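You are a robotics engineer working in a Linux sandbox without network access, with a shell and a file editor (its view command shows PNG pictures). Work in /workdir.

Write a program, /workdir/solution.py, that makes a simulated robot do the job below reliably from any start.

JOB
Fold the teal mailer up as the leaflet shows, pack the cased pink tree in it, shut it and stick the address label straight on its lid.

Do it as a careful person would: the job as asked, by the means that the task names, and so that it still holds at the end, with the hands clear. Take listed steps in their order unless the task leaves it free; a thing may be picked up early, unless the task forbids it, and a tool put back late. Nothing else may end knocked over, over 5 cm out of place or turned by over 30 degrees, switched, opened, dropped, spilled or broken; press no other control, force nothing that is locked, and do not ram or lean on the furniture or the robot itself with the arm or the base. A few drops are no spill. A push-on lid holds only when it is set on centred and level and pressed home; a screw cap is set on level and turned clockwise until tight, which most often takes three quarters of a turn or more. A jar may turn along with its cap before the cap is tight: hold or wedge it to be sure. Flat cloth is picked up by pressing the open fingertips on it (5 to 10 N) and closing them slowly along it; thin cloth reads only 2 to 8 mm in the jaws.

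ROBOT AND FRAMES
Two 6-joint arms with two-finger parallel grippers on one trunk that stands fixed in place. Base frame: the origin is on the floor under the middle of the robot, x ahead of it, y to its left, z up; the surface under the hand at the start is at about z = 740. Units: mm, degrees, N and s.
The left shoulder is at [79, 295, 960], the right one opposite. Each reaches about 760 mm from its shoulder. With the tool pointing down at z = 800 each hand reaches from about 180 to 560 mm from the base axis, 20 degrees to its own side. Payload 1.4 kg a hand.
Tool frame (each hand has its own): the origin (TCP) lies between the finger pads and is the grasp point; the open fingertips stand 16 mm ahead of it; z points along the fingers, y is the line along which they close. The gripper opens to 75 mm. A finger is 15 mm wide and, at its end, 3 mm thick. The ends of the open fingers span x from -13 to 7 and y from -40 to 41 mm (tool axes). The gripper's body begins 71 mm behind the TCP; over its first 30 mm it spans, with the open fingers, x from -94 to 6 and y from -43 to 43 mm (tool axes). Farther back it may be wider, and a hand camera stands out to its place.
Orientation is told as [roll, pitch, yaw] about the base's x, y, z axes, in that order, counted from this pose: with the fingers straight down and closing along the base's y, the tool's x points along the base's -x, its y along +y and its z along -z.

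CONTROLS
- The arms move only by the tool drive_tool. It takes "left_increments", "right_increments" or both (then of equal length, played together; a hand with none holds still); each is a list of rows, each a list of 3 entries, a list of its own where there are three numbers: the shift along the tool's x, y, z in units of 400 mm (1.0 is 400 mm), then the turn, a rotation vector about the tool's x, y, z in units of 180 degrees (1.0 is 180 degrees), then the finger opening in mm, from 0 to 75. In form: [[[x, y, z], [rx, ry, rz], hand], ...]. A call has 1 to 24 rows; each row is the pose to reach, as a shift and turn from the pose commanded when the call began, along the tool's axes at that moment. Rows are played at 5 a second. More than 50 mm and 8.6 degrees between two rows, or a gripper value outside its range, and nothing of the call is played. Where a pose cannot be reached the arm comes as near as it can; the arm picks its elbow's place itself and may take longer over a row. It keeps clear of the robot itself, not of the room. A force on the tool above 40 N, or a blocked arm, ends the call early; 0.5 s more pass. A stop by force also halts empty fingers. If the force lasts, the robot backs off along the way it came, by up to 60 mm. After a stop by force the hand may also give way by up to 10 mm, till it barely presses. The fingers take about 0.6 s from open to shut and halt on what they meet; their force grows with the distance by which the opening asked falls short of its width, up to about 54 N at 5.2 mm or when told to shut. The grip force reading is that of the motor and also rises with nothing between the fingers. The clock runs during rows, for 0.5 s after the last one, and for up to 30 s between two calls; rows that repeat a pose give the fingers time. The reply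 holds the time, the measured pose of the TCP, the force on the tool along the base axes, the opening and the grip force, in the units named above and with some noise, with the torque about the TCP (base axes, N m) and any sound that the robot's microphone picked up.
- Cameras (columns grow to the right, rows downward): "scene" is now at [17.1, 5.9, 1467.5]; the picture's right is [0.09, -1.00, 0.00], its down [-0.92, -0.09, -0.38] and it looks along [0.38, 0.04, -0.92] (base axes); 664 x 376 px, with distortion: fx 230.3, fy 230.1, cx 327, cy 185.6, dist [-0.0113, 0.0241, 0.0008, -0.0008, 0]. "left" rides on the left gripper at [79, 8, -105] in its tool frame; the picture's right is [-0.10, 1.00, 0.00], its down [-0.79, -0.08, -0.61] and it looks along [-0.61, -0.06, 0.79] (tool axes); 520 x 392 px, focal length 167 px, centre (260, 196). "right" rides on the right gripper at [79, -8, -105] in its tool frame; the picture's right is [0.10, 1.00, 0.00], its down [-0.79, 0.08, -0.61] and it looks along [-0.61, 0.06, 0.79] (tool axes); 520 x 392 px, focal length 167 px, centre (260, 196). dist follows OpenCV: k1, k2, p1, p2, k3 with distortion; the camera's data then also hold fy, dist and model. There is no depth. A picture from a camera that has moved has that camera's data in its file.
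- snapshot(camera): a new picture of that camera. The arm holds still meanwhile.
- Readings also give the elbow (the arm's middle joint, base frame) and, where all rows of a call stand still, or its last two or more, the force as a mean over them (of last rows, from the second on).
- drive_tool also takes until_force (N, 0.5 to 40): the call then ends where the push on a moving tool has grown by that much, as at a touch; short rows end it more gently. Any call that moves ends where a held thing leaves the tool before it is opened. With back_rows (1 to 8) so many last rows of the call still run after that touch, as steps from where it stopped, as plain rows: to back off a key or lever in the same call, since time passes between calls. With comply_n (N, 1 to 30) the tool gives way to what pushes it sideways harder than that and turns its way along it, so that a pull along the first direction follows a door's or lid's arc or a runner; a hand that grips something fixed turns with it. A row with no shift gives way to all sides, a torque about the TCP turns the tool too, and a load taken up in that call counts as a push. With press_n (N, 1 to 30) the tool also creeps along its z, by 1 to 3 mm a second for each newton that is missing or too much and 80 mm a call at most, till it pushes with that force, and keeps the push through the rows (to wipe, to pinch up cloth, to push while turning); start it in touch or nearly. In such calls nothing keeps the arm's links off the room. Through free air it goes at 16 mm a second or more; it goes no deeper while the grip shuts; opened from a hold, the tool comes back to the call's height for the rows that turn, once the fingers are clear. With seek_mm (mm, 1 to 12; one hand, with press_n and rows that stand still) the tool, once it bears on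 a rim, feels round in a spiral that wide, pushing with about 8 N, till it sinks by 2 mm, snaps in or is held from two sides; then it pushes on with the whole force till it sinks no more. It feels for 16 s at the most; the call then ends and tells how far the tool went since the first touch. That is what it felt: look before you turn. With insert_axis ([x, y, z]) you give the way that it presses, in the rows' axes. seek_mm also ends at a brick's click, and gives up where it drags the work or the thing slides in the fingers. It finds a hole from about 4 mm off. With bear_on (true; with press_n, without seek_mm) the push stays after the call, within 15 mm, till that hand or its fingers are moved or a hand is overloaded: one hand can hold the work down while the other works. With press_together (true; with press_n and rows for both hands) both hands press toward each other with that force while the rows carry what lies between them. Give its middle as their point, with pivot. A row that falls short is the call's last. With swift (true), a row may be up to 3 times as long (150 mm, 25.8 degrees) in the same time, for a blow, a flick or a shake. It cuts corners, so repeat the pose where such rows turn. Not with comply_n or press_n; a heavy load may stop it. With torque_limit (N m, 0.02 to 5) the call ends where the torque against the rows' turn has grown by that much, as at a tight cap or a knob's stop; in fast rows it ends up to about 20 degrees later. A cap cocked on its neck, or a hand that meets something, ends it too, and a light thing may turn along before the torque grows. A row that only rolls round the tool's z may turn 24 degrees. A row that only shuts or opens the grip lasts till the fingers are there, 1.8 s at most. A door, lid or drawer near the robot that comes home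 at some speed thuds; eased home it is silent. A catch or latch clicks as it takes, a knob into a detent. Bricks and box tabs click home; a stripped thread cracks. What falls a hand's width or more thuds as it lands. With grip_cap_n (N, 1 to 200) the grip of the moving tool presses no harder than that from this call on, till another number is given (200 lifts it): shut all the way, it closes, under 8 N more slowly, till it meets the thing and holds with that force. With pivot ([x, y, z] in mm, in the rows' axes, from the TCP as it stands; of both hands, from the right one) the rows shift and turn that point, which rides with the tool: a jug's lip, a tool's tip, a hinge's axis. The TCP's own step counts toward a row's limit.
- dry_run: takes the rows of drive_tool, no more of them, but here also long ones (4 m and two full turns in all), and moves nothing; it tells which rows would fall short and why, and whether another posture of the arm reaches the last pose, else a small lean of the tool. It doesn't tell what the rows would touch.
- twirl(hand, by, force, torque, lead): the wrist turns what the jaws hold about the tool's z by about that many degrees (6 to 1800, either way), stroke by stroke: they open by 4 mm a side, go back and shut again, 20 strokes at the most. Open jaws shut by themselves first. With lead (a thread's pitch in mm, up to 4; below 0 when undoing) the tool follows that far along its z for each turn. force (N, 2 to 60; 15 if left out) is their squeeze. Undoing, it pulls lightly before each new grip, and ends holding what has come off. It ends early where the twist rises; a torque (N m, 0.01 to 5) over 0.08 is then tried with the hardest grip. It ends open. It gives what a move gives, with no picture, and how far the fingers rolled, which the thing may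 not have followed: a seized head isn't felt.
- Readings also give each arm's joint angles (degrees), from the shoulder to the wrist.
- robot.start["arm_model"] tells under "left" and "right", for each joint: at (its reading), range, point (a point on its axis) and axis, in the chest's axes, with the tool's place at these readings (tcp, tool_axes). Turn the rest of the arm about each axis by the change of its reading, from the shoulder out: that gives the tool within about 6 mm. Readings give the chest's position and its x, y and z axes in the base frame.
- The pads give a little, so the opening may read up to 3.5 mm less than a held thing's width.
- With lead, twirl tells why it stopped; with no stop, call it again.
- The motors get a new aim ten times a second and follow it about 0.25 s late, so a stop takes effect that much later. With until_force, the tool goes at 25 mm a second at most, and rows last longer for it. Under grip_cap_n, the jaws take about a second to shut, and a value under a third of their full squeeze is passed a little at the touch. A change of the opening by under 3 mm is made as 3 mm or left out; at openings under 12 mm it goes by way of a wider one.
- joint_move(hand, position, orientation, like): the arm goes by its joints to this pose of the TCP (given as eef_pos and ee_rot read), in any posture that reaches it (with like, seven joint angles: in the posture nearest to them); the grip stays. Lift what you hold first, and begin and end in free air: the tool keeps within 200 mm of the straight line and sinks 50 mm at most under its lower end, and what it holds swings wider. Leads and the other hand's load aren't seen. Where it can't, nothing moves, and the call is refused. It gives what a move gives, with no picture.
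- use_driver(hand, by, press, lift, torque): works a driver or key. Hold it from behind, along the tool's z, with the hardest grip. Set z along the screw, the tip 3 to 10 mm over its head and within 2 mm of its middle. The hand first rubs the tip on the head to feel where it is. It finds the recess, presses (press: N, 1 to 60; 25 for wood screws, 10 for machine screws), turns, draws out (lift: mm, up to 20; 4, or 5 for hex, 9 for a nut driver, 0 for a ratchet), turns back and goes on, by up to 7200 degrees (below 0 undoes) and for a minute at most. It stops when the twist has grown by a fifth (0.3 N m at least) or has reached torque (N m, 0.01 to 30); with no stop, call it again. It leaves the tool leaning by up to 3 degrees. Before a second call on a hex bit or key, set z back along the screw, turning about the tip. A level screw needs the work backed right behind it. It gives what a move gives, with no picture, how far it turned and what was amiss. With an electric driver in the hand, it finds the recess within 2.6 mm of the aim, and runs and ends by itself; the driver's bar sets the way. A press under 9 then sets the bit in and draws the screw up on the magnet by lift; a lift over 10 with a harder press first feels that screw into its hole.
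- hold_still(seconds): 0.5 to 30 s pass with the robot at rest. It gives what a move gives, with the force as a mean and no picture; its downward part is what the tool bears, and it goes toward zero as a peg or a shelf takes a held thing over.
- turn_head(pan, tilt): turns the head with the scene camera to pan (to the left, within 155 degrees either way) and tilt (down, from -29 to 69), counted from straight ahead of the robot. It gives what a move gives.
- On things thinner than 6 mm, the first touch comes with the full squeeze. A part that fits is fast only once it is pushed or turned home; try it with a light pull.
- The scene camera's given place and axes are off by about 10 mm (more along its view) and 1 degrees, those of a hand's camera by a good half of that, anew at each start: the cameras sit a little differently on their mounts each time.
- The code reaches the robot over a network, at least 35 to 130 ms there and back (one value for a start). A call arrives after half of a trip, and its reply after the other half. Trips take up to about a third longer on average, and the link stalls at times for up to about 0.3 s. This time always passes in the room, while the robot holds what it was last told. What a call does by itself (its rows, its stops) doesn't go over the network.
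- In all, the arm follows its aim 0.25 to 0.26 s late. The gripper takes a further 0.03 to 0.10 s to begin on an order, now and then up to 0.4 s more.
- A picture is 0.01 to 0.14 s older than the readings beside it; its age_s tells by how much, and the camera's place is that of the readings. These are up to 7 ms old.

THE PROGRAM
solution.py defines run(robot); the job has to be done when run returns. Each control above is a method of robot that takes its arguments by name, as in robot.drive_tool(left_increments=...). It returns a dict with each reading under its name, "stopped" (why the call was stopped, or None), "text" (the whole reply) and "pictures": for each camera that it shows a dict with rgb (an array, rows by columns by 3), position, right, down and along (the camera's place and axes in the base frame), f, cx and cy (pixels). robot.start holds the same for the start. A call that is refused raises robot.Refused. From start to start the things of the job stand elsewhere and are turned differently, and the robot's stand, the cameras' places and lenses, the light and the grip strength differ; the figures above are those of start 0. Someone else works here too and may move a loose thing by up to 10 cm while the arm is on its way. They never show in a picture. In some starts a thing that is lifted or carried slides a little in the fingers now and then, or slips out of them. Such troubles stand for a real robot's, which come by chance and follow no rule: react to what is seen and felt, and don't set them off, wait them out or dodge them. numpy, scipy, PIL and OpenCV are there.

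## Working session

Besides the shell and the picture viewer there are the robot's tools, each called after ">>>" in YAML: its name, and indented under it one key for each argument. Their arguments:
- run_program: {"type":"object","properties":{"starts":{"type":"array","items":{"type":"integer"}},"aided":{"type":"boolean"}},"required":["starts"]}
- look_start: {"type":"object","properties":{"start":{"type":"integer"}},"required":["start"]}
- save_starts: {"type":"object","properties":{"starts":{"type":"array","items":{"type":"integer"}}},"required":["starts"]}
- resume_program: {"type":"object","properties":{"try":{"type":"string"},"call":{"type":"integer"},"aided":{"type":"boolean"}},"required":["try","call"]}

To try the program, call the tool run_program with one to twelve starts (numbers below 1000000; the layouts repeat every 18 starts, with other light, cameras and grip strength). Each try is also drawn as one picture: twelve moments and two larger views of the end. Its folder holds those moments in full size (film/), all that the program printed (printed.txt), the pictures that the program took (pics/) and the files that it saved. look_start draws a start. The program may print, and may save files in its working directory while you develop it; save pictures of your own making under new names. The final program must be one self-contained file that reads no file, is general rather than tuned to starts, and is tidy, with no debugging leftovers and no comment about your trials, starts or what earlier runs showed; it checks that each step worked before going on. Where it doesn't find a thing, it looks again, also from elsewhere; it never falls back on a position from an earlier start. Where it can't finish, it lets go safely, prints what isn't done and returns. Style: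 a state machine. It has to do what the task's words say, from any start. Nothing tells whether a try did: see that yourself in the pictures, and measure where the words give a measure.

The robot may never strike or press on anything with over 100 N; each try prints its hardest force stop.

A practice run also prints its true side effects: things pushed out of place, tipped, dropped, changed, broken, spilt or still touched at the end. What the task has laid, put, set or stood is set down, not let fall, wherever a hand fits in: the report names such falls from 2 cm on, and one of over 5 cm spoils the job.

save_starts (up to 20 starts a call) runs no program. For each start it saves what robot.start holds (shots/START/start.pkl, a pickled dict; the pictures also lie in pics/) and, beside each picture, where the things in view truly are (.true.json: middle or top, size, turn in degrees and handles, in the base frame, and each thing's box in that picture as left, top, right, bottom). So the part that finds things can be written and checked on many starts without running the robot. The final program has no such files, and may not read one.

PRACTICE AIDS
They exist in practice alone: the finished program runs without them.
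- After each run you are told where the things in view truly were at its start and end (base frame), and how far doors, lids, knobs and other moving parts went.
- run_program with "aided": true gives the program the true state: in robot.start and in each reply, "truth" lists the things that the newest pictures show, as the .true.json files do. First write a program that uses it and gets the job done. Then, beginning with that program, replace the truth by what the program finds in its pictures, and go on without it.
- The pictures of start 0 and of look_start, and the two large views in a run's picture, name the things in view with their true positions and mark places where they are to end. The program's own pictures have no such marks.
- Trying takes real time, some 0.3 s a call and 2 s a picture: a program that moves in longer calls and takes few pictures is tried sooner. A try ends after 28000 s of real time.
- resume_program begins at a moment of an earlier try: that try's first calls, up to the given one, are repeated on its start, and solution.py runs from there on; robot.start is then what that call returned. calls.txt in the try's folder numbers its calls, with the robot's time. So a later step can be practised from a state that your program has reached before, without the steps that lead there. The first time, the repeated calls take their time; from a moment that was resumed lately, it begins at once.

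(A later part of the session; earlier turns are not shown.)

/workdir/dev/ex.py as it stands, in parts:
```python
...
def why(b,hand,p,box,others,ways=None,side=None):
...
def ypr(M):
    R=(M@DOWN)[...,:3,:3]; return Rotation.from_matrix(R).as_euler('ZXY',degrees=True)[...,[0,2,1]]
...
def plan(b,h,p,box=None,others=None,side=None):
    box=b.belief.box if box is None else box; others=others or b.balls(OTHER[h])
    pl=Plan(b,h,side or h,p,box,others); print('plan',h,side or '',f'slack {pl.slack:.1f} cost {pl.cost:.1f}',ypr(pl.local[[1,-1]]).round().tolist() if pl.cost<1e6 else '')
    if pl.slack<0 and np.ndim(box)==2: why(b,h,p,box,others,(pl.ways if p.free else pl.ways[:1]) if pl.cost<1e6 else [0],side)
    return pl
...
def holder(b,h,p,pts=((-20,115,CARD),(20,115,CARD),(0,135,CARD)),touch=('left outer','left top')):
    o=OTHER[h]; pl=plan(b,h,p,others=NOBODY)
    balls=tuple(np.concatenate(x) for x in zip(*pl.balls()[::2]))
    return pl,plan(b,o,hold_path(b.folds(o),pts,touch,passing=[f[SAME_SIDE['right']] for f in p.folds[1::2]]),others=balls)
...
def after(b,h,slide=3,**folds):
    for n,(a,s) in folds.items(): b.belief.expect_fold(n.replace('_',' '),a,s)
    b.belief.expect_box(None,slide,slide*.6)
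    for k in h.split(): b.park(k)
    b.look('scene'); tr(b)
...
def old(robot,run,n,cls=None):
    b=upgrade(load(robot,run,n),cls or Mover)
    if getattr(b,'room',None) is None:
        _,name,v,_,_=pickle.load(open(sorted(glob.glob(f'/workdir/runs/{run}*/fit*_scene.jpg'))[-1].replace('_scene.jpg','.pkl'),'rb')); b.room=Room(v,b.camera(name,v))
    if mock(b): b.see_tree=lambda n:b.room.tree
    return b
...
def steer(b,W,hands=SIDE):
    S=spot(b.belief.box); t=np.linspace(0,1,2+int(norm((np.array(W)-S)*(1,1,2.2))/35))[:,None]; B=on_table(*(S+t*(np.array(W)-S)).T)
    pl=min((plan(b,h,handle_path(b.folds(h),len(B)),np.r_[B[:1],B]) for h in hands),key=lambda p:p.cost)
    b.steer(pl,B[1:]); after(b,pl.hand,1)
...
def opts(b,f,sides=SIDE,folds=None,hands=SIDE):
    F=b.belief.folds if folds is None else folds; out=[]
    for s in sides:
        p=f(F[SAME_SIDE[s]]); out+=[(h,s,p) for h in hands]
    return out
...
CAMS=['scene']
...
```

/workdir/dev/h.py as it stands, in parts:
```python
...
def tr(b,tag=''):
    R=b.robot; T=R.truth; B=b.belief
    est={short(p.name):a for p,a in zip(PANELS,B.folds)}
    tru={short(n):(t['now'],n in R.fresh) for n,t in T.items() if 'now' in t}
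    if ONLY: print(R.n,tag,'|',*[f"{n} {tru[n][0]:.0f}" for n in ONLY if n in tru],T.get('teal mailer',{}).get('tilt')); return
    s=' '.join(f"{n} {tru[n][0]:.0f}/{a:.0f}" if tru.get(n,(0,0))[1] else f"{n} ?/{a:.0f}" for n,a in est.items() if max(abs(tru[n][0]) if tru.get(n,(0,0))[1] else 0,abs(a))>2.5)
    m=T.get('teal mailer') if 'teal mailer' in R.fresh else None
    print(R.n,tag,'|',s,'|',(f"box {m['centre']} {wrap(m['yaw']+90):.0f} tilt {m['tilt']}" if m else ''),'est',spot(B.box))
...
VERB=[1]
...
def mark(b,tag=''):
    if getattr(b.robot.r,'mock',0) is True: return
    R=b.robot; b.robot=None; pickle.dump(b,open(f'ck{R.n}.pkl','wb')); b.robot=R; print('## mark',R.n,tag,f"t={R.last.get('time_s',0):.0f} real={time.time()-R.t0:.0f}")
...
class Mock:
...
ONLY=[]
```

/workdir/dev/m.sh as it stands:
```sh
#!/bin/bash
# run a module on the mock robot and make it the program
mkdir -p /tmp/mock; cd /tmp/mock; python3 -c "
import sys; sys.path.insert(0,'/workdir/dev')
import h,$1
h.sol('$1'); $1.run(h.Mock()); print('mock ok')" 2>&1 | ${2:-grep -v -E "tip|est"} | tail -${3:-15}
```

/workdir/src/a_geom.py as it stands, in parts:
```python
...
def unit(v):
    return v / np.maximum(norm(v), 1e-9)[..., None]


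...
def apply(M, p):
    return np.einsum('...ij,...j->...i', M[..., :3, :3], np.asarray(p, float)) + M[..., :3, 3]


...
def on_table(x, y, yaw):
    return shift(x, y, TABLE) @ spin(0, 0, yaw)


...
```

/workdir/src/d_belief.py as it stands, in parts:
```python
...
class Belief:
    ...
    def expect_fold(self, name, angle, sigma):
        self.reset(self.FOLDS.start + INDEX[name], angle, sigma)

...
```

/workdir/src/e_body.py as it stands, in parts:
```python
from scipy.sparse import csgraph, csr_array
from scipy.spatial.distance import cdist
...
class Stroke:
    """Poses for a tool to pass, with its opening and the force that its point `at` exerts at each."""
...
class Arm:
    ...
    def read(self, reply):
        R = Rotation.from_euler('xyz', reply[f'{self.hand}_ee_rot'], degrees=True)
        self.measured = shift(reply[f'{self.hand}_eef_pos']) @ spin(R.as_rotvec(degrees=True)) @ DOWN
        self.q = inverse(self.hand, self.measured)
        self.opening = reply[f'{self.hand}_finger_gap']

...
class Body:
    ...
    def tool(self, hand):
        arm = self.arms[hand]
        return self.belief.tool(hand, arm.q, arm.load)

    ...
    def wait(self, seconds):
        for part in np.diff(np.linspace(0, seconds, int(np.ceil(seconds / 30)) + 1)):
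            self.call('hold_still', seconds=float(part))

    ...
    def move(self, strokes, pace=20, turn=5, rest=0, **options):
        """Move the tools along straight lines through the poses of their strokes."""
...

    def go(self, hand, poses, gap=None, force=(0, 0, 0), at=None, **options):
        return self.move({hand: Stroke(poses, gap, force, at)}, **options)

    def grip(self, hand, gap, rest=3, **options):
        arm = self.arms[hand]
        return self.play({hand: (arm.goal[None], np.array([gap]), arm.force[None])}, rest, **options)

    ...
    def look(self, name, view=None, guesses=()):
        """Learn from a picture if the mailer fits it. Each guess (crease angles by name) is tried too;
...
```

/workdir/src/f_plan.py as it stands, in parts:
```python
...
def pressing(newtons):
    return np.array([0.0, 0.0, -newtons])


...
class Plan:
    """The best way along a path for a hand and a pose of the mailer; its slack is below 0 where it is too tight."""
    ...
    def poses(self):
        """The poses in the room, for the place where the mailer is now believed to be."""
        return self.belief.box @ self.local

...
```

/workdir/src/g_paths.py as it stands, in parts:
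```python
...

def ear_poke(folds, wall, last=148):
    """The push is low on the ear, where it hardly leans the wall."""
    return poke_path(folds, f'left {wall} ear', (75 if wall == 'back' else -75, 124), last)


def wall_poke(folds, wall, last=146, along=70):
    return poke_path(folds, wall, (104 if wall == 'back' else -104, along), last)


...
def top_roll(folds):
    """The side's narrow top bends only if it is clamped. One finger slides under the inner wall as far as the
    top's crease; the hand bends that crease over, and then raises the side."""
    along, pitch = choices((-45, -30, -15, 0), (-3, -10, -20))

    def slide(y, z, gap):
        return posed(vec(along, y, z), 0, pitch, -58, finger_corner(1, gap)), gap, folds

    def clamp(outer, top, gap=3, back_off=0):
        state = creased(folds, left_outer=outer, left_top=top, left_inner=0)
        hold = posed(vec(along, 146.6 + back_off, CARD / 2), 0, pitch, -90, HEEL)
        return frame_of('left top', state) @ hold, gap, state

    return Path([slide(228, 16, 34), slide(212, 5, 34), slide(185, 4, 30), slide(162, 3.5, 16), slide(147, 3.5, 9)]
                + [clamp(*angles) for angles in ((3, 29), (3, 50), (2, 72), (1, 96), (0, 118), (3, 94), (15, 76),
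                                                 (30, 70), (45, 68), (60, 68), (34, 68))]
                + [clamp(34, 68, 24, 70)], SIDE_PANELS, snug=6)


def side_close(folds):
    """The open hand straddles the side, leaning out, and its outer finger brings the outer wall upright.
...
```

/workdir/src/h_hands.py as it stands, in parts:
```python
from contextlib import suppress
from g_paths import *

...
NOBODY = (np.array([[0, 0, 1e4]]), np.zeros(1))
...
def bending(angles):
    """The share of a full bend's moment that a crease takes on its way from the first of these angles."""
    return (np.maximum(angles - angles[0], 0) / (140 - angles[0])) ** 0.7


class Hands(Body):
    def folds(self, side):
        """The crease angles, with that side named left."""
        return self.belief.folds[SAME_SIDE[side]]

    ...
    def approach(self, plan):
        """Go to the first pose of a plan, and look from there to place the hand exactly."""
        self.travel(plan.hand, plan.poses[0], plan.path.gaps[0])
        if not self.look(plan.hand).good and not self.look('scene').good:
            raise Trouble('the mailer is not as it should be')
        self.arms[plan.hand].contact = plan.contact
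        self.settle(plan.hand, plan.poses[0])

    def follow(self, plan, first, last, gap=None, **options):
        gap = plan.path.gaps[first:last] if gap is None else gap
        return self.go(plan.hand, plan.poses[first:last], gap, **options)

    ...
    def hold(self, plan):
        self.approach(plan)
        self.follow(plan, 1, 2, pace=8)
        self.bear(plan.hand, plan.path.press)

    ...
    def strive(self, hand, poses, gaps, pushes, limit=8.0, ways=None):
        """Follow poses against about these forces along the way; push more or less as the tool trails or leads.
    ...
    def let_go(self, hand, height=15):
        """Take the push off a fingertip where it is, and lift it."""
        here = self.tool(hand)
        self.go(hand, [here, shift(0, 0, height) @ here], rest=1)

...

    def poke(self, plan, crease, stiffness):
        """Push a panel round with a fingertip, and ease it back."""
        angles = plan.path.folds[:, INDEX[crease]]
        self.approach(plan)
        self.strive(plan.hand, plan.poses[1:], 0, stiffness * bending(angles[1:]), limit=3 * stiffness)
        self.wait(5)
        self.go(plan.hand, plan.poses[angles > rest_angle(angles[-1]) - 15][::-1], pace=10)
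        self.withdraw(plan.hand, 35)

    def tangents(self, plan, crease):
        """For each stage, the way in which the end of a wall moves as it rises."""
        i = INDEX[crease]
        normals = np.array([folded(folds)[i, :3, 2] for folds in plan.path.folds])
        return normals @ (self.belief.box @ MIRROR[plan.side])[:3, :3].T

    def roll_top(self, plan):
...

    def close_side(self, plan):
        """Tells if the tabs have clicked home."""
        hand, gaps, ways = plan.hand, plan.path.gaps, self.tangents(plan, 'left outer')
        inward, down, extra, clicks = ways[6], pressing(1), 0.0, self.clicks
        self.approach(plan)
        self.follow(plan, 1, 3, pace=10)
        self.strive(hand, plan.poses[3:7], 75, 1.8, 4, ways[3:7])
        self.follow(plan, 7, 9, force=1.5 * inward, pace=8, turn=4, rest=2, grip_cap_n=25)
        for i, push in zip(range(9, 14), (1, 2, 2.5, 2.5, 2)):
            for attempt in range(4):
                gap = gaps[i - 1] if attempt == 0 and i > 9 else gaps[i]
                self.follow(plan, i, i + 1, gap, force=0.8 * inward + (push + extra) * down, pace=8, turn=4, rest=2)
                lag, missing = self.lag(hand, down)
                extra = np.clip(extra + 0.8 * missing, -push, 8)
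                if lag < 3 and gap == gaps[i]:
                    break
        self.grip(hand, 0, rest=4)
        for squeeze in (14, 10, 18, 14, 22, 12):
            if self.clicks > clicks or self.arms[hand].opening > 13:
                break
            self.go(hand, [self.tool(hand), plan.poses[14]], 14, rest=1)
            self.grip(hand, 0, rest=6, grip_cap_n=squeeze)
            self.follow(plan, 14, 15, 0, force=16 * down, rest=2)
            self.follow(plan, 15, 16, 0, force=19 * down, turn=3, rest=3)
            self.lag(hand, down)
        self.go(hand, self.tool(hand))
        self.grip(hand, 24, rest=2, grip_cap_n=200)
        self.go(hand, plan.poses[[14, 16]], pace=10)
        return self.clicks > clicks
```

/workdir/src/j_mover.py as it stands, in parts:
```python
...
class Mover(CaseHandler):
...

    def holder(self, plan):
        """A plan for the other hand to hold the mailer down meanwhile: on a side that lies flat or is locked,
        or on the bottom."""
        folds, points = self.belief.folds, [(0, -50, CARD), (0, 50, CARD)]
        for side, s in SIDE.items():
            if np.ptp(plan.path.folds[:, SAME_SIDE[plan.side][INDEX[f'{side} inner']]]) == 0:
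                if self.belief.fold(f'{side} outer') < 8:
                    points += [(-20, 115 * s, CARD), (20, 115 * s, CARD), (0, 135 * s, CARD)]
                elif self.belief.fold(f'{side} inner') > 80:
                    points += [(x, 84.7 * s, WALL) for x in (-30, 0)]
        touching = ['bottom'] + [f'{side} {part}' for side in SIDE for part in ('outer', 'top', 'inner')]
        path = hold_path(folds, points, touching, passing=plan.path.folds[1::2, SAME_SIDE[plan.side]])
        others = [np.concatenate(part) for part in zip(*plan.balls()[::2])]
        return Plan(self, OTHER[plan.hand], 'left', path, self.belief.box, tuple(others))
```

>>> resume_program:
  try: "061_start8"
  call: 427
  aided: true

```text
start 8: the program ran to its end; ended at 896 s after 67 calls; force stops 0; side effects: none; picture: runs/067_start8/film.png
truly, at the start (base frame, mm): teal mailer middle [401.0, 14.0, 741.0], turned -96.0 degrees; cased pink tree middle [578.0, 191.0, 760.0], turned 142.0 degrees; teal mailer inside top [405.0, 14.0, 743.0], turned -96.0 degrees; address label middle [566.0, -280.0, 815.0], turned -73.0 degrees; orange carnelian tree middle [371.0, 485.0, 772.0], turned -90.0 degrees; yellow citrine tree middle [406.0, 425.0, 772.0], turned -90.0 degrees; purple amethyst tree middle [451.0, 485.0, 772.0], turned -90.0 degrees; blue sodalite tree middle [486.0, 425.0, 772.0], turned -90.0 degrees; stepped side middle [483.0, 551.0, 850.0], turned -90.0 degrees; stepped side middle [483.0, 599.0, 850.0], turned -90.0 degrees; slotted block middle [484.0, 575.0, 750.0], turned -90.0 degrees; green aventurine tree middle [536.0, 485.0, 772.0], turned -90.0 degrees; new roller middle [531.0, -750.0, 766.0], turned -90.0 degrees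; roller cradle middle [531.0, -745.0, 752.0], turned -90.0 degrees; red garnet tree middle [571.0, 425.0, 772.0], turned -90.0 degrees; teal mailer left inner wall middle [421.0, 195.0, 741.0], turned to 0.0 degrees (shut 90.0, open 0.0)
truly, at the end (base frame, mm): teal mailer middle [377.0, 65.0, 742.0], turned -90.0 degrees; cased pink tree middle [641.0, 347.0, 760.0], turned 179.0 degrees; teal mailer inside top [381.0, 65.0, 743.0], turned -90.0 degrees; address label middle [566.0, -280.0, 815.0], turned -73.0 degrees; orange carnelian tree middle [371.0, 485.0, 772.0], turned -90.0 degrees; yellow citrine tree middle [406.0, 425.0, 772.0], turned -90.0 degrees; purple amethyst tree middle [451.0, 485.0, 772.0], turned -90.0 degrees; blue sodalite tree middle [486.0, 425.0, 772.0], turned -90.0 degrees; stepped side middle [483.0, 551.0, 850.0], turned -90.0 degrees; teal mailer left inner wall middle [378.0, 244.0, 753.0], turned to 21.4 degrees (shut 90.0, open 0.0); stepped side middle [483.0, 599.0, 850.0], turned -90.0 degrees; teal mailer left lid wing middle [442.0, 163.0, 858.0], turned to 0.5 degrees (shut 90.0, open 0.0); green aventurine tree middle [536.0, 485.0, 772.0], turned -90.0 degrees; slotted block middle [484.0, 575.0, 750.0], turned -90.0 degrees; teal mailer left front ear middle [305.0, 171.0, 771.0], turned to -38.1 degrees (shut 90.0, open 0.0); teal mailer left wall top middle [378.0, 215.0, 742.0], turned to 1.0 degrees (shut 90.0, open 0.0)
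truly, parts that move: teal mailer left inner wall turns from 90 (shut) to 0 (open) degrees: 0 at the start, 0 to 21.4 on the way, 21.4 at the end; teal mailer left lid wing turns from 90 (shut) to 0 (open) degrees: 0.5 at the start, 0.5 to 0.5 on the way, 0.5 at the end; teal mailer left front ear turns from 90 (shut) to 0 (open) degrees: -0.9 at the start, -69 to -0.9 on the way, -38.1 at the end; teal mailer left wall top turns from 90 (shut) to 0 (open) degrees: 1.1 at the start, 1 to 1.1 on the way, 1 at the end; teal mailer left outer wall turns from 90 (shut) to 0 (open) degrees: -0 at the start, -0 to -0 on the way, -0 at the end; teal mailer left back ear turns from 90 (shut) to 0 (open) degrees: 0 at the start, -27 to 0 on the way, -12.8 at the end; teal mailer front wall turns from 90 (shut) to 0 (open) degrees: 84.7 at the start, 84.7 to 159.7 on the way, 95.4 at the end; teal mailer back wall turns from 90 (shut) to 0 (open) degrees: 80.3 at the start, 80.2 to 147.2 on the way, 87.1 at the end
BEST right right [1, -99, -99, 3, -3, -99, -99, -2] 1.9 [[-30.0, 40.0, 50.0], [-15.0, 20.0, 50.0]]
holder left 3.7 0.8 [  4.7 132.1   7.3] [-45. -40. -30.] 5.3s
444 lag 3.0 push 3.1 gap 0.0 tip [ 36.4 -68.9  29.8] | front 85 back 136 lid 0 Lfear -1 Lbear -2 Rfear -1 Rbear -2 0
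446 lag 0.7 push 7.0 gap 0.0 tip [ 36.1 -69.2  27.1] | front 85 back 138 lid 0 Lfear -1 Lbear -5 Rfear -1 Rbear -5 0
448 lag -0.8 push 12.0 gap 0.0 tip [ 34.9 -69.2  26. ] | front 85 back 141 lid 0 Lfear -1 Lbear -9 Rfear -1 Rbear -9 0
450 lag -4.0 push 17.0 gap 0.0 tip [ 32.6 -69.2  23.8] | front 85 back 144 lid 0 Lfear -1 Lbear -16 Rfear -1 Rbear -16 0
452 lag -6.5 push 21.0 gap 0.0 tip [ 30.7 -69.3  22.1] | front 85 back 147 lid 0 Lfear -1 Lbear -22 Rfear -1 Rbear -22 0
454 lag -7.1 push 21.0 gap 0.0 tip [ 30.2 -69.3  21.7] | front 85 back 147 lid 0 Lfear -1 Lbear -27 Rfear -1 Rbear -26 0
456 lag -4.7 push 0.0 gap 0.0 tip [ 84.7 -70.1  38.1] | front 85 back 87 lid 0 Lfear -1 Lbear -13 Rfear -1 Rbear -12 0
460  | front 85 back 87 lid 0 Lfear -1 Lbear -13 Rfear -1 Rbear -12 0
## mark 460 back t=808 real=116
BEST right right [0, 1, 1, 1, 1, 1, 1, 1] 1.8 [[120.0, 10.0, -30.0], [120.0, 0.0, -30.0]]
holder left 3.3 0.7 [  2.9 130.5   7.3] [-60. -40. -10.] 5.1s
478 lag 2.1 push 3.1 gap 0.0 tip [-32.6 -66.2  29.1] | front 138 back 87 lid 0 Lfear -4 Lbear -13 Rfear -4 Rbear -12 0
480 lag 0.9 push 7.0 gap 0.0 tip [-31.9 -65.2  28.1] | front 140 back 87 lid 0 Lfear -8 Lbear -13 Rfear -8 Rbear -12 0
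482 lag -0.9 push 12.0 gap 0.0 tip [-30.7 -64.5  26.8] | front 143 back 87 lid 0 Lfear -13 Lbear -13 Rfear -13 Rbear -12 0
484 lag -2.9 push 17.0 gap 0.0 tip [-29.9 -64.2  25. ] | front 146 back 87 lid 0 Lfear -20 Lbear -13 Rfear -20 Rbear -12 0
486 lag -4.8 push 21.0 gap 0.0 tip [-29.1 -64.9  23.1] | front 148 back 87 lid 0 Lfear -26 Lbear -13 Rfear -26 Rbear -12 0
488 lag -12.3 push 21.0 gap 0.0 tip [-26.9 -65.7  15.3] | front 160 back 87 lid 0 Lfear -69 Lbear -13 Rfear -69 Rbear -12 0
490 lag -1.7 push 0.0 gap 0.0 tip [-97.3 -66.6  30.6] | front 95 back 87 lid 0 Lfear -38 Lbear -13 Rfear -38 Rbear -12 0
494  | front 95 back 87 lid 0 Lfear -38 Lbear -13 Rfear -38 Rbear -12 0
## mark 494 front t=896 real=238
```

```bash
cd /workdir; cat runs/067_start8/printed.txt | cut -c1-150 | head -14
```

```text
BEST right right [1, -99, -99, 3, -3, -99, -99, -2] 1.9 [[-30.0, 40.0, 50.0], [-15.0, 20.0, 50.0]]
holder left 3.7 0.8 [  4.7 132.1   7.3] [-45. -40. -30.] 5.3s
444 lag 3.0 push 3.1 gap 0.0 tip [ 36.4 -68.9  29.8] | front 85 back 136 lid 0 Lfear -1 Lbear -2 Rfear -1 Rbear -2 0
446 lag 0.7 push 7.0 gap 0.0 tip [ 36.1 -69.2  27.1] | front 85 back 138 lid 0 Lfear -1 Lbear -5 Rfear -1 Rbear -5 0
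448 lag -0.8 push 12.0 gap 0.0 tip [ 34.9 -69.2  26. ] | front 85 back 141 lid 0 Lfear -1 Lbear -9 Rfear -1 Rbear -9 0
450 lag -4.0 push 17.0 gap 0.0 tip [ 32.6 -69.2  23.8] | front 85 back 144 lid 0 Lfear -1 Lbear -16 Rfear -1 Rbear -16 0
452 lag -6.5 push 21.0 gap 0.0 tip [ 30.7 -69.3  22.1] | front 85 back 147 lid 0 Lfear -1 Lbear -22 Rfear -1 Rbear -22 0
454 lag -7.1 push 21.0 gap 0.0 tip [ 30.2 -69.3  21.7] | front 85 back 147 lid 0 Lfear -1 Lbear -27 Rfear -1 Rbear -26 0
456 lag -4.7 push 0.0 gap 0.0 tip [ 84.7 -70.1  38.1] | front 85 back 87 lid 0 Lfear -1 Lbear -13 Rfear -1 Rbear -12 0
460  | front 85 back 87 lid 0 Lfear -1 Lbear -13 Rfear -1 Rbear -12 0
## mark 460 back t=808 real=116
BEST right right [0, 1, 1, 1, 1, 1, 1, 1] 1.8 [[120.0, 10.0, -30.0], [120.0, 0.0, -30.0]]
holder left 3.3 0.7 [  2.9 130.5   7.3] [-60. -40. -10.] 5.1s
478 lag 2.1 push 3.1 gap 0.0 tip [-32.6 -66.2  29.1] | front 138 back 87 lid 0 Lfear -4 Lbear -13 Rfear -4 Rbear -12 0
```

```bash
cd /workdir; python3 - <<'E'
s=open('src/e_body.py').read()
s=s.replace('''    def go(self, hand, poses, gap=None, force=(0, 0, 0), at=None, **options):
        return self.move({hand: Stroke(poses, gap, force, at)}, **options)
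''','''    def go(self, hand, poses, gap=None, force=(0, 0, 0), at=None, sliding=False, **options):
        """Move one tool. Where card is meant to be sliding in the fingers, a stop for that is passed over."""
        stroke = Stroke(poses, gap, force, at)
        for _ in range(4 * sliding):
            with suppress(Slip):
                return self.move({hand: stroke}, **options)
            stroke = Stroke(stroke.poses[-1], None if gap is None else stroke.gaps[-1], stroke.forces[-1])
        return self.move({hand: stroke}, **options)
''').replace("from scipy.sparse import","from contextlib import suppress\nfrom scipy.sparse import",1)
open('src/e_body.py','w').write(s)
s=open('src/h_hands.py').read()
s=s.replace("from contextlib import suppress\n","")
a=s.index("    def close_side(")
s=s[:a]+'''    def close_side(self, plan):
        """Tells if the tabs have clicked home."""
        hand, gaps, ways = plan.hand, plan.path.gaps, self.tangents(plan, 'left outer')
        inward, down, extra, clicks = ways[6], pressing(1), 0.0, self.clicks

        def reach(stage, gap, force, rest=2):
            self.go(hand, plan.poses[stage], gap, force, sliding=True, pace=8, turn=4, rest=rest)

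        self.approach(plan)
        self.follow(plan, 1, 3, pace=10, grip_cap_n=25)
        self.strive(hand, plan.poses[3:7], 75, 1.8, 4, ways[3:7])
        for i in (7, 8):
            reach(i, gaps[i], 1.2 * inward)
        for i, push in zip(range(9, 14), (1, 2, 2.5, 2.5, 2)):
            for attempt in range(4):
                gap = gaps[i - 1] if attempt == 0 and i > 9 else gaps[i]
                reach(i, gap, 0.8 * inward + (push + extra) * down)
                lag, missing = self.lag(hand, down)
                extra = np.clip(extra + 0.8 * missing, -push, 8)
                if lag < 3 and gap == gaps[i]:
                    break
        self.grip(hand, 0, rest=4)
        for squeeze in (14, 10, 18, 14, 22, 12):
            if self.clicks > clicks or self.arms[hand].opening > 13:
                break
            self.go(hand, self.tool(hand), 14, sliding=True)
            reach(14, 14, 0 * down, 1)
            self.grip(hand, 0, rest=6, grip_cap_n=squeeze)
            reach(14, 0, 16 * down)
            reach(15, 0, 19 * down, 3)
            self.lag(hand, down)
        self.go(hand, self.tool(hand), sliding=True)
        self.grip(hand, 24, rest=2, grip_cap_n=200)
        self.go(hand, plan.poses[[14, 16]], pace=10)
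        return self.clicks > clicks
'''
s=s.replace('''    def poke(self, plan, crease, stiffness):
        """Push a panel round with a fingertip, and ease it back."""
        angles = plan.path.folds[:, INDEX[crease]]
        self.approach(plan)
        self.strive(plan.hand, plan.poses[1:], 0, stiffness * bending(angles[1:]), limit=3 * stiffness)
        self.wait(5)
''','''    def poke(self, plan, crease, stiffness, weight=0):
        """Push a panel round with a fingertip, lean on it with a weight if one is given, and ease it back."""
        angles, ways = plan.path.folds[:, INDEX[crease]], self.tangents(plan, crease)
        self.approach(plan)
        self.strive(plan.hand, plan.poses[1:], 0, stiffness * bending(angles[1:]), 1.5 * stiffness, ways[1:])
        if weight:
            self.follow(plan, -1, None, force=weight * unit(ways[-1] + pressing(1.3)), rest=3)
        self.wait(3)
''')
open('src/h_hands.py','w').write(s)
s=open('src/j_mover.py').read()
s=s.replace("def holder(self, plan):","def holder(self, plan, box):").replace("return Plan(self, OTHER[plan.hand], 'left', path, self.belief.box, tuple(others))","return Plan(self, OTHER[plan.hand], 'left', path, box, tuple(others))")
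open('src/j_mover.py','w').write(s)
s=open('src/g_paths.py').read()
s=s.replace("def ear_poke(folds, wall, last=148):","def ear_poke(folds, wall, last=138):").replace("def wall_poke(folds, wall, last=146, along=70):","def wall_poke(folds, wall, last=140, along=70):")
open('src/g_paths.py','w').write(s)
E
cat >> dev/ex.py <<'E'
def holder2(b,pl):
    ho=b.holder(pl,b.belief.box); print('holder',ho.hand,f'{ho.slack:.1f} {ho.cost:.1f}',apply(ho.local[1],TIP) if ho.cost<1e6 else ''); return ho
def both(b,O,box=None):
    box=b.belief.box if box is None else box
    P=sorted((Plan(b,h,s,p,box,NOBODY) for h,s,p in O),key=lambda p:p.cost); print('slacks',[(p.hand[0],round(p.slack)) for p in P])
    for pl in P:
        if pl.slack<-1: continue
        ho=b.holder(pl,box)
        if ho.slack>=-1: print(' use',pl.hand,pl.side,ypr(pl.local[[1,-1]]).round().tolist(),'hold',apply(ho.local[1],TIP),f'{ho.slack:.0f}'); return pl,ho
E
cat > dev/x11.py <<'E'
from ex import *
LOCK=lambda s:{f'{s}_outer':(90,1),f'{s}_top':(80,2),f'{s}_inner':(100,2),'front':(85,2),'back':(85,2),f'{s}_front_ear':(90,1),f'{s}_back_ear':(90,1)}
def side(b,s):
    B=b.belief; S=s[0].upper(); ONLY[:]=f'front back {S}fear {S}bear {S}outer {S}top {S}inner'.split(); CAMS[:]=['scene']
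    pl,ho=both(b,opts(b,top_roll,[s],None,[s])); b.hold(ho); b.roll_top(pl)
    B.expect_fold(f'{s} outer',26,6); B.expect_fold(f'{s} top',57,5); B.expect_fold(f'{s} inner',14,5); b.look(s); b.look('scene'); tr(b); mark(b,'rolled')
    pl=plan(b,s,side_close(b.folds(s))); VERB[0]=2; CAMS[:]=['scene',OTHER[s]]
    print(b.close_side(pl)); VERB[0]=0; b.let_go(ho.hand); after(b,'left right',2,**LOCK(s)); mark(b,s)
def run(robot):
    b=old(robot,'067',460); VERB[0]=0; B=b.belief; ONLY[:]='front back Lfear Lbear Rfear Rbear'.split()
    B.expect_fold('front',85,1)
    for s,w in (('left','back'),('left','front'),('right','front'),('right','back')):
        pl,ho=both(b,opts(b,lambda f:ear_poke(f,w),[s]))
        b.hold(ho); b.poke(pl,f'left {w} ear',1.5); b.let_go(ho.hand)
        after(b,'left right',2,**{f'{s}_{w}_ear':(82,6)})
    mark(b,'ears'); B.expect_fold('front',83,1)
    steer(b,(380,10,0)); side(b,'left')
E
dev/m.sh x11 "grep -v est" 20
```

```text
  File "/workdir/dev/x11.py", line 5, in side
    pl,ho=both(b,opts(b,top_roll,[s],None,[s])); b.hold(ho); b.roll_top(pl)
    ^^^^^
TypeError: cannot unpack non-iterable NoneType object
slacks [('l', 2), ('r', -99)]
 use left left [[15.0, 20.0, -40.0], [15.0, -30.0, -50.0]] hold [   4.7 -132.1    7.3] 7
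489  | None
slacks [('l', 2), ('r', -99)]
 use left left [[105.0, 30.0, -20.0], [75.0, 30.0, -10.0]] hold [   4.7 -132.1    7.3] 7
518  | None
slacks [('l', 3), ('r', 0)]
 use right right [[-75.0, 20.0, 40.0], [-45.0, 20.0, 40.0]] hold [-15.3 112.1   7.3] 4
547  | None
slacks [('r', 2), ('l', -99)]
 use right right [[0.0, 10.0, 40.0], [-30.0, 10.0, 60.0]] hold [-15.3 112.1   7.3] 4
576  | None
plan left  slack 34.5 cost 0.0 [[-90.0, -10.0, 7.0], [-90.0, -10.0, 7.0]]
plan right  slack 34.4 cost 0.1 [[90.0, -10.0, -7.0], [90.0, -10.0, -7.0]]
594  | None
slacks [('l', -99)]
```

```bash
cd /workdir; cat > dev/t28.py <<'E'
from ex import *
b=old(Mock(),'067',460); h='left'; B=b.belief
for n in ('left front ear','left back ear','right front ear','right back ear'): B.expect_fold(n,82,1)
B.expect_fold('front',83,1); print(B.folds)
p=top_roll(b.folds(h)); print(p.slack[0].round())
why(b,h,p,on_table(380,10,0),NOBODY,[0,1,2,5,8])
E
cd dev; python3 t28.py
```

```text
[ 3.1 83.  88.8 -1.3  1.  82.  82.   0.9  2.3 17.8  0.2 82.  82.  -3.8  0.5 20.6  1.6]
[ -0.  -1.  -8.  -8.   1.  -3. -16.  -9.  -2. -15. -16.  -5.]
  way 0 0:link-room-8 1:link-room-5 8:link-lid-35 9:link-lid-40 10:link-lid-33 11:link-lid-15 12:link-tuck-44 13:link-tuck-39 14:link-lid-31 15:link-tuck-44
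  way 1 1:link-room-0 8:link-tuck-18 9:link-lid-16 10:link-tuck-18 11:link-tuck-3 12:link-tuck-20 13:link-tuck-15 14:link-lid-7 15:link-tuck-19
  way 2 9:body-front-14
  way 5 9:body-Lfear-9
  way 8 8:link-tuck-13 9:link-lid-13 10:link-tuck-13 12:link-tuck-14 13:link-tuck-12 14:link-tuck-6 15:link-tuck-14
```

```bash
cd /workdir; cat > dev/t28.py <<'E'
from ex import *
b=old(Mock(),'067',460); h='left'; B=b.belief
for n in ('left front ear','left back ear','right front ear','right back ear'): B.expect_fold(n,82,1)
B.expect_fold('front',84,1)
for h in SIDE:
  p=top_roll(b.folds(h)); t=time.time()
  for yaw in (-30,-15,0,15,30,45):
    print(h,yaw,*[' '.join(f"{max(Plan(b,h,h,p,on_table(x,y*SIDE[h],yaw*SIDE[h]),NOBODY).slack,-9):3.0f}" for y in (-100,-50,0,50,100))+' |' for x in (320,360,400,440)])
  print(time.time()-t)
E
cd dev; python3 t28.py
```

```text
left -30  -9  -9  -9  -9  -9 |  -9  -9  -9  -9  -9 |  -9  -9  -9  -9  -9 |  -9  -9  -9  -9  -9 |
left -15  -9  -9  -9  -9  -9 |  -9  -9  -9  -9  -9 |  -9  -9  -9  -9  -9 |  -9  -9  -9  -9  -9 |
left 0  -9  -9  -9  -9  -9 |  -9  -9  -9  -9  -9 |  -9  -9  -9  -9  -9 |  -9  -9  -9  -9  -9 |
left 15  -9  -9  -9  -9  -9 |  -9  -9  -9  -9  -9 |  -9  -9  -9  -9  -9 |  -9  -9  -9  -9  -9 |
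left 30  -9  -9  -9  -9  -9 |  -9  -9  -9  -9  -9 |  -9  -9  -9  -9  -9 |  -9  -9  -9  -9  -9 |
left 45  -9  -9  -9  -9  -9 |  -9  -9  -9  -9  -9 |  -9  -9  -9  -9  -9 |  -9  -9  -9  -9  -9 |
3.268801689147949
right -30  -9  -9  -9  -9  -9 |  -9  -9  -9  -9  -9 |  -9  -9  -9  -9  -9 |  -9  -9  -9  -9  -9 |
right -15  -9  -9  -9  -9  -9 |  -9  -9  -9  -9  -9 |  -9  -9  -9  -9  -9 |  -9  -9  -9  -9  -9 |
right 0  -9  -9  -9  -9  -9 |  -9  -9  -9  -9  -9 |  -9  -9  -9  -9  -9 |  -9  -9  -9  -9  -9 |
right 15  -9  -9  -9  -9  -9 |  -9  -9  -9  -9  -9 |  -9  -9  -9  -9  -9 |  -9  -9  -9  -9  -9 |
right 30  -9  -9  -9  -9  -9 |  -9  -9  -9  -9  -9 |  -9  -9  -9  -9  -9 |  -9  -9  -9  -9  -9 |
right 45  -9  -9  -9  -9  -9 |  -9  -9  -9  -9  -9 |  -9  -9  -9  -9  -9 |  -9  -9  -9  -9  -9 |
3.073692560195923
```

```bash
cd /workdir; sed -i 's/(1, 96), (0, 118), (3, 94)/(1, 95), (0, 115), (3, 93)/; s/along, pitch = choices((-45, -30, -15, 0), (-3, -10, -20))/along, pitch = choices((-45, -35, -25, -15), (-10, -16, -22, -28))/; s/\[clamp(34, 68, 24, 70)\], SIDE_PANELS, snug=6)/[clamp(34, 68, 24, 70)], SIDE_PANELS, snug=9)/; s/(30, 70), (45, 68), (60, 68), (34, 68))/(30, 68), (45, 62), (58, 56), (32, 60))/; s/clamp(34, 68, 24, 70)/clamp(32, 60, 24, 70)/' src/g_paths.py; cd dev; sed -i 's/print(time.time()-t)/print(p.slack[0].round())/' t28.py; python3 t28.py
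```

```text
left -30   0   0  -3  -9  -9 |   0   0   0  -9  -9 |   0   0   0  -9  -9 |   0   0  -1  -9  -9 |
left -15   0   0  -3  -9  -9 |   0   0   0  -2  -9 |   0   0   0  -2  -9 |   0   0   0  -2  -9 |
left 0  -9  -9  -9  -9  -9 |   0   0   0   0  -9 |   0   0   0  -2  -9 |   0   0   0  -3  -9 |
left 15  -9  -9  -9  -9  -9 |  -9  -9  -9  -9  -9 |  -9  -9  -9  -9  -9 |   0   0   0   0  -1 |
left 30  -9  -9  -9  -9  -9 |  -9  -9  -9  -9  -9 |  -9  -9  -9  -9  -9 |  -9  -9  -9  -9  -9 |
left 45  -9  -9  -9  -9  -9 |  -9  -9  -9  -9  -9 |  -9  -9  -9  -9  -9 |  -9  -9  -9  -9  -9 |
[ 3. -0. -2.  0.  4.  2. -1. -5.  4.  3.  0. -3. -6.  4.  1. -2.]
right -30   0  -0  -9   0   0 |  -0  -9  -9  -9   0 |  -9  -9  -9  -9  -9 |  -9  -9  -9  -9  -9 |
right -15   0   0  -2  -2  -2 |   0   0   0   0   0 |   0   0   0   0   0 |  -9  -9  -9  -2   0 |
right 0  -9  -9  -9  -9  -9 |   0   0   0   0  -2 |   0   0   0   0   0 |   0   0   0   0   0 |
right 15  -9  -9  -9  -9  -9 |  -9  -9  -9  -9  -9 |  -9  -9  -9  -9  -9 |   0   0   0   0   0 |
right 30  -9  -9  -9  -9  -9 |  -9  -9  -9  -9  -9 |  -9  -9  -9  -9  -9 |  -9  -9  -9  -9  -9 |
right 45  -9  -9  -9  -9  -9 |  -9  -9  -9  -9  -9 |  -9  -9  -9  -9  -9 |  -9  -9  -9  -9  -9 |
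[ 3. -0. -2.  0.  4.  2. -1. -5.  4.  3.  0. -3. -6.  4.  1. -2.]
```

```bash
cd /workdir; sed -i 's/steer(b,(380,10,0)); side(b,.left.)/steer(b,(380,0,-8)); side(b,"left"); steer(b,(390,10,5)); side(b,"right")/' dev/x11.py; dev/m.sh x11 "grep -v est" 14
```

```text
489  | None
slacks [('l', 2), ('r', -99)]
 use left left [[105.0, 30.0, -20.0], [75.0, 30.0, -10.0]] hold [   4.7 -132.1    7.3] 7
518  | None
slacks [('l', 3), ('r', 0)]
 use right right [[-75.0, 20.0, 40.0], [-45.0, 20.0, 40.0]] hold [-15.3 112.1   7.3] 4
547  | None
slacks [('r', 2), ('l', -99)]
 use right right [[0.0, 10.0, 40.0], [-30.0, 10.0, 60.0]] hold [-15.3 112.1   7.3] 4
576  | None
plan left  slack 34.4 cost 0.0 [[-90.0, -10.0, 7.0], [-90.0, -10.0, 7.0]]
plan right  slack 34.4 cost 0.0 [[90.0, -10.0, -7.0], [90.0, -10.0, -7.0]]
594  | None
slacks [('l', -2)]
```

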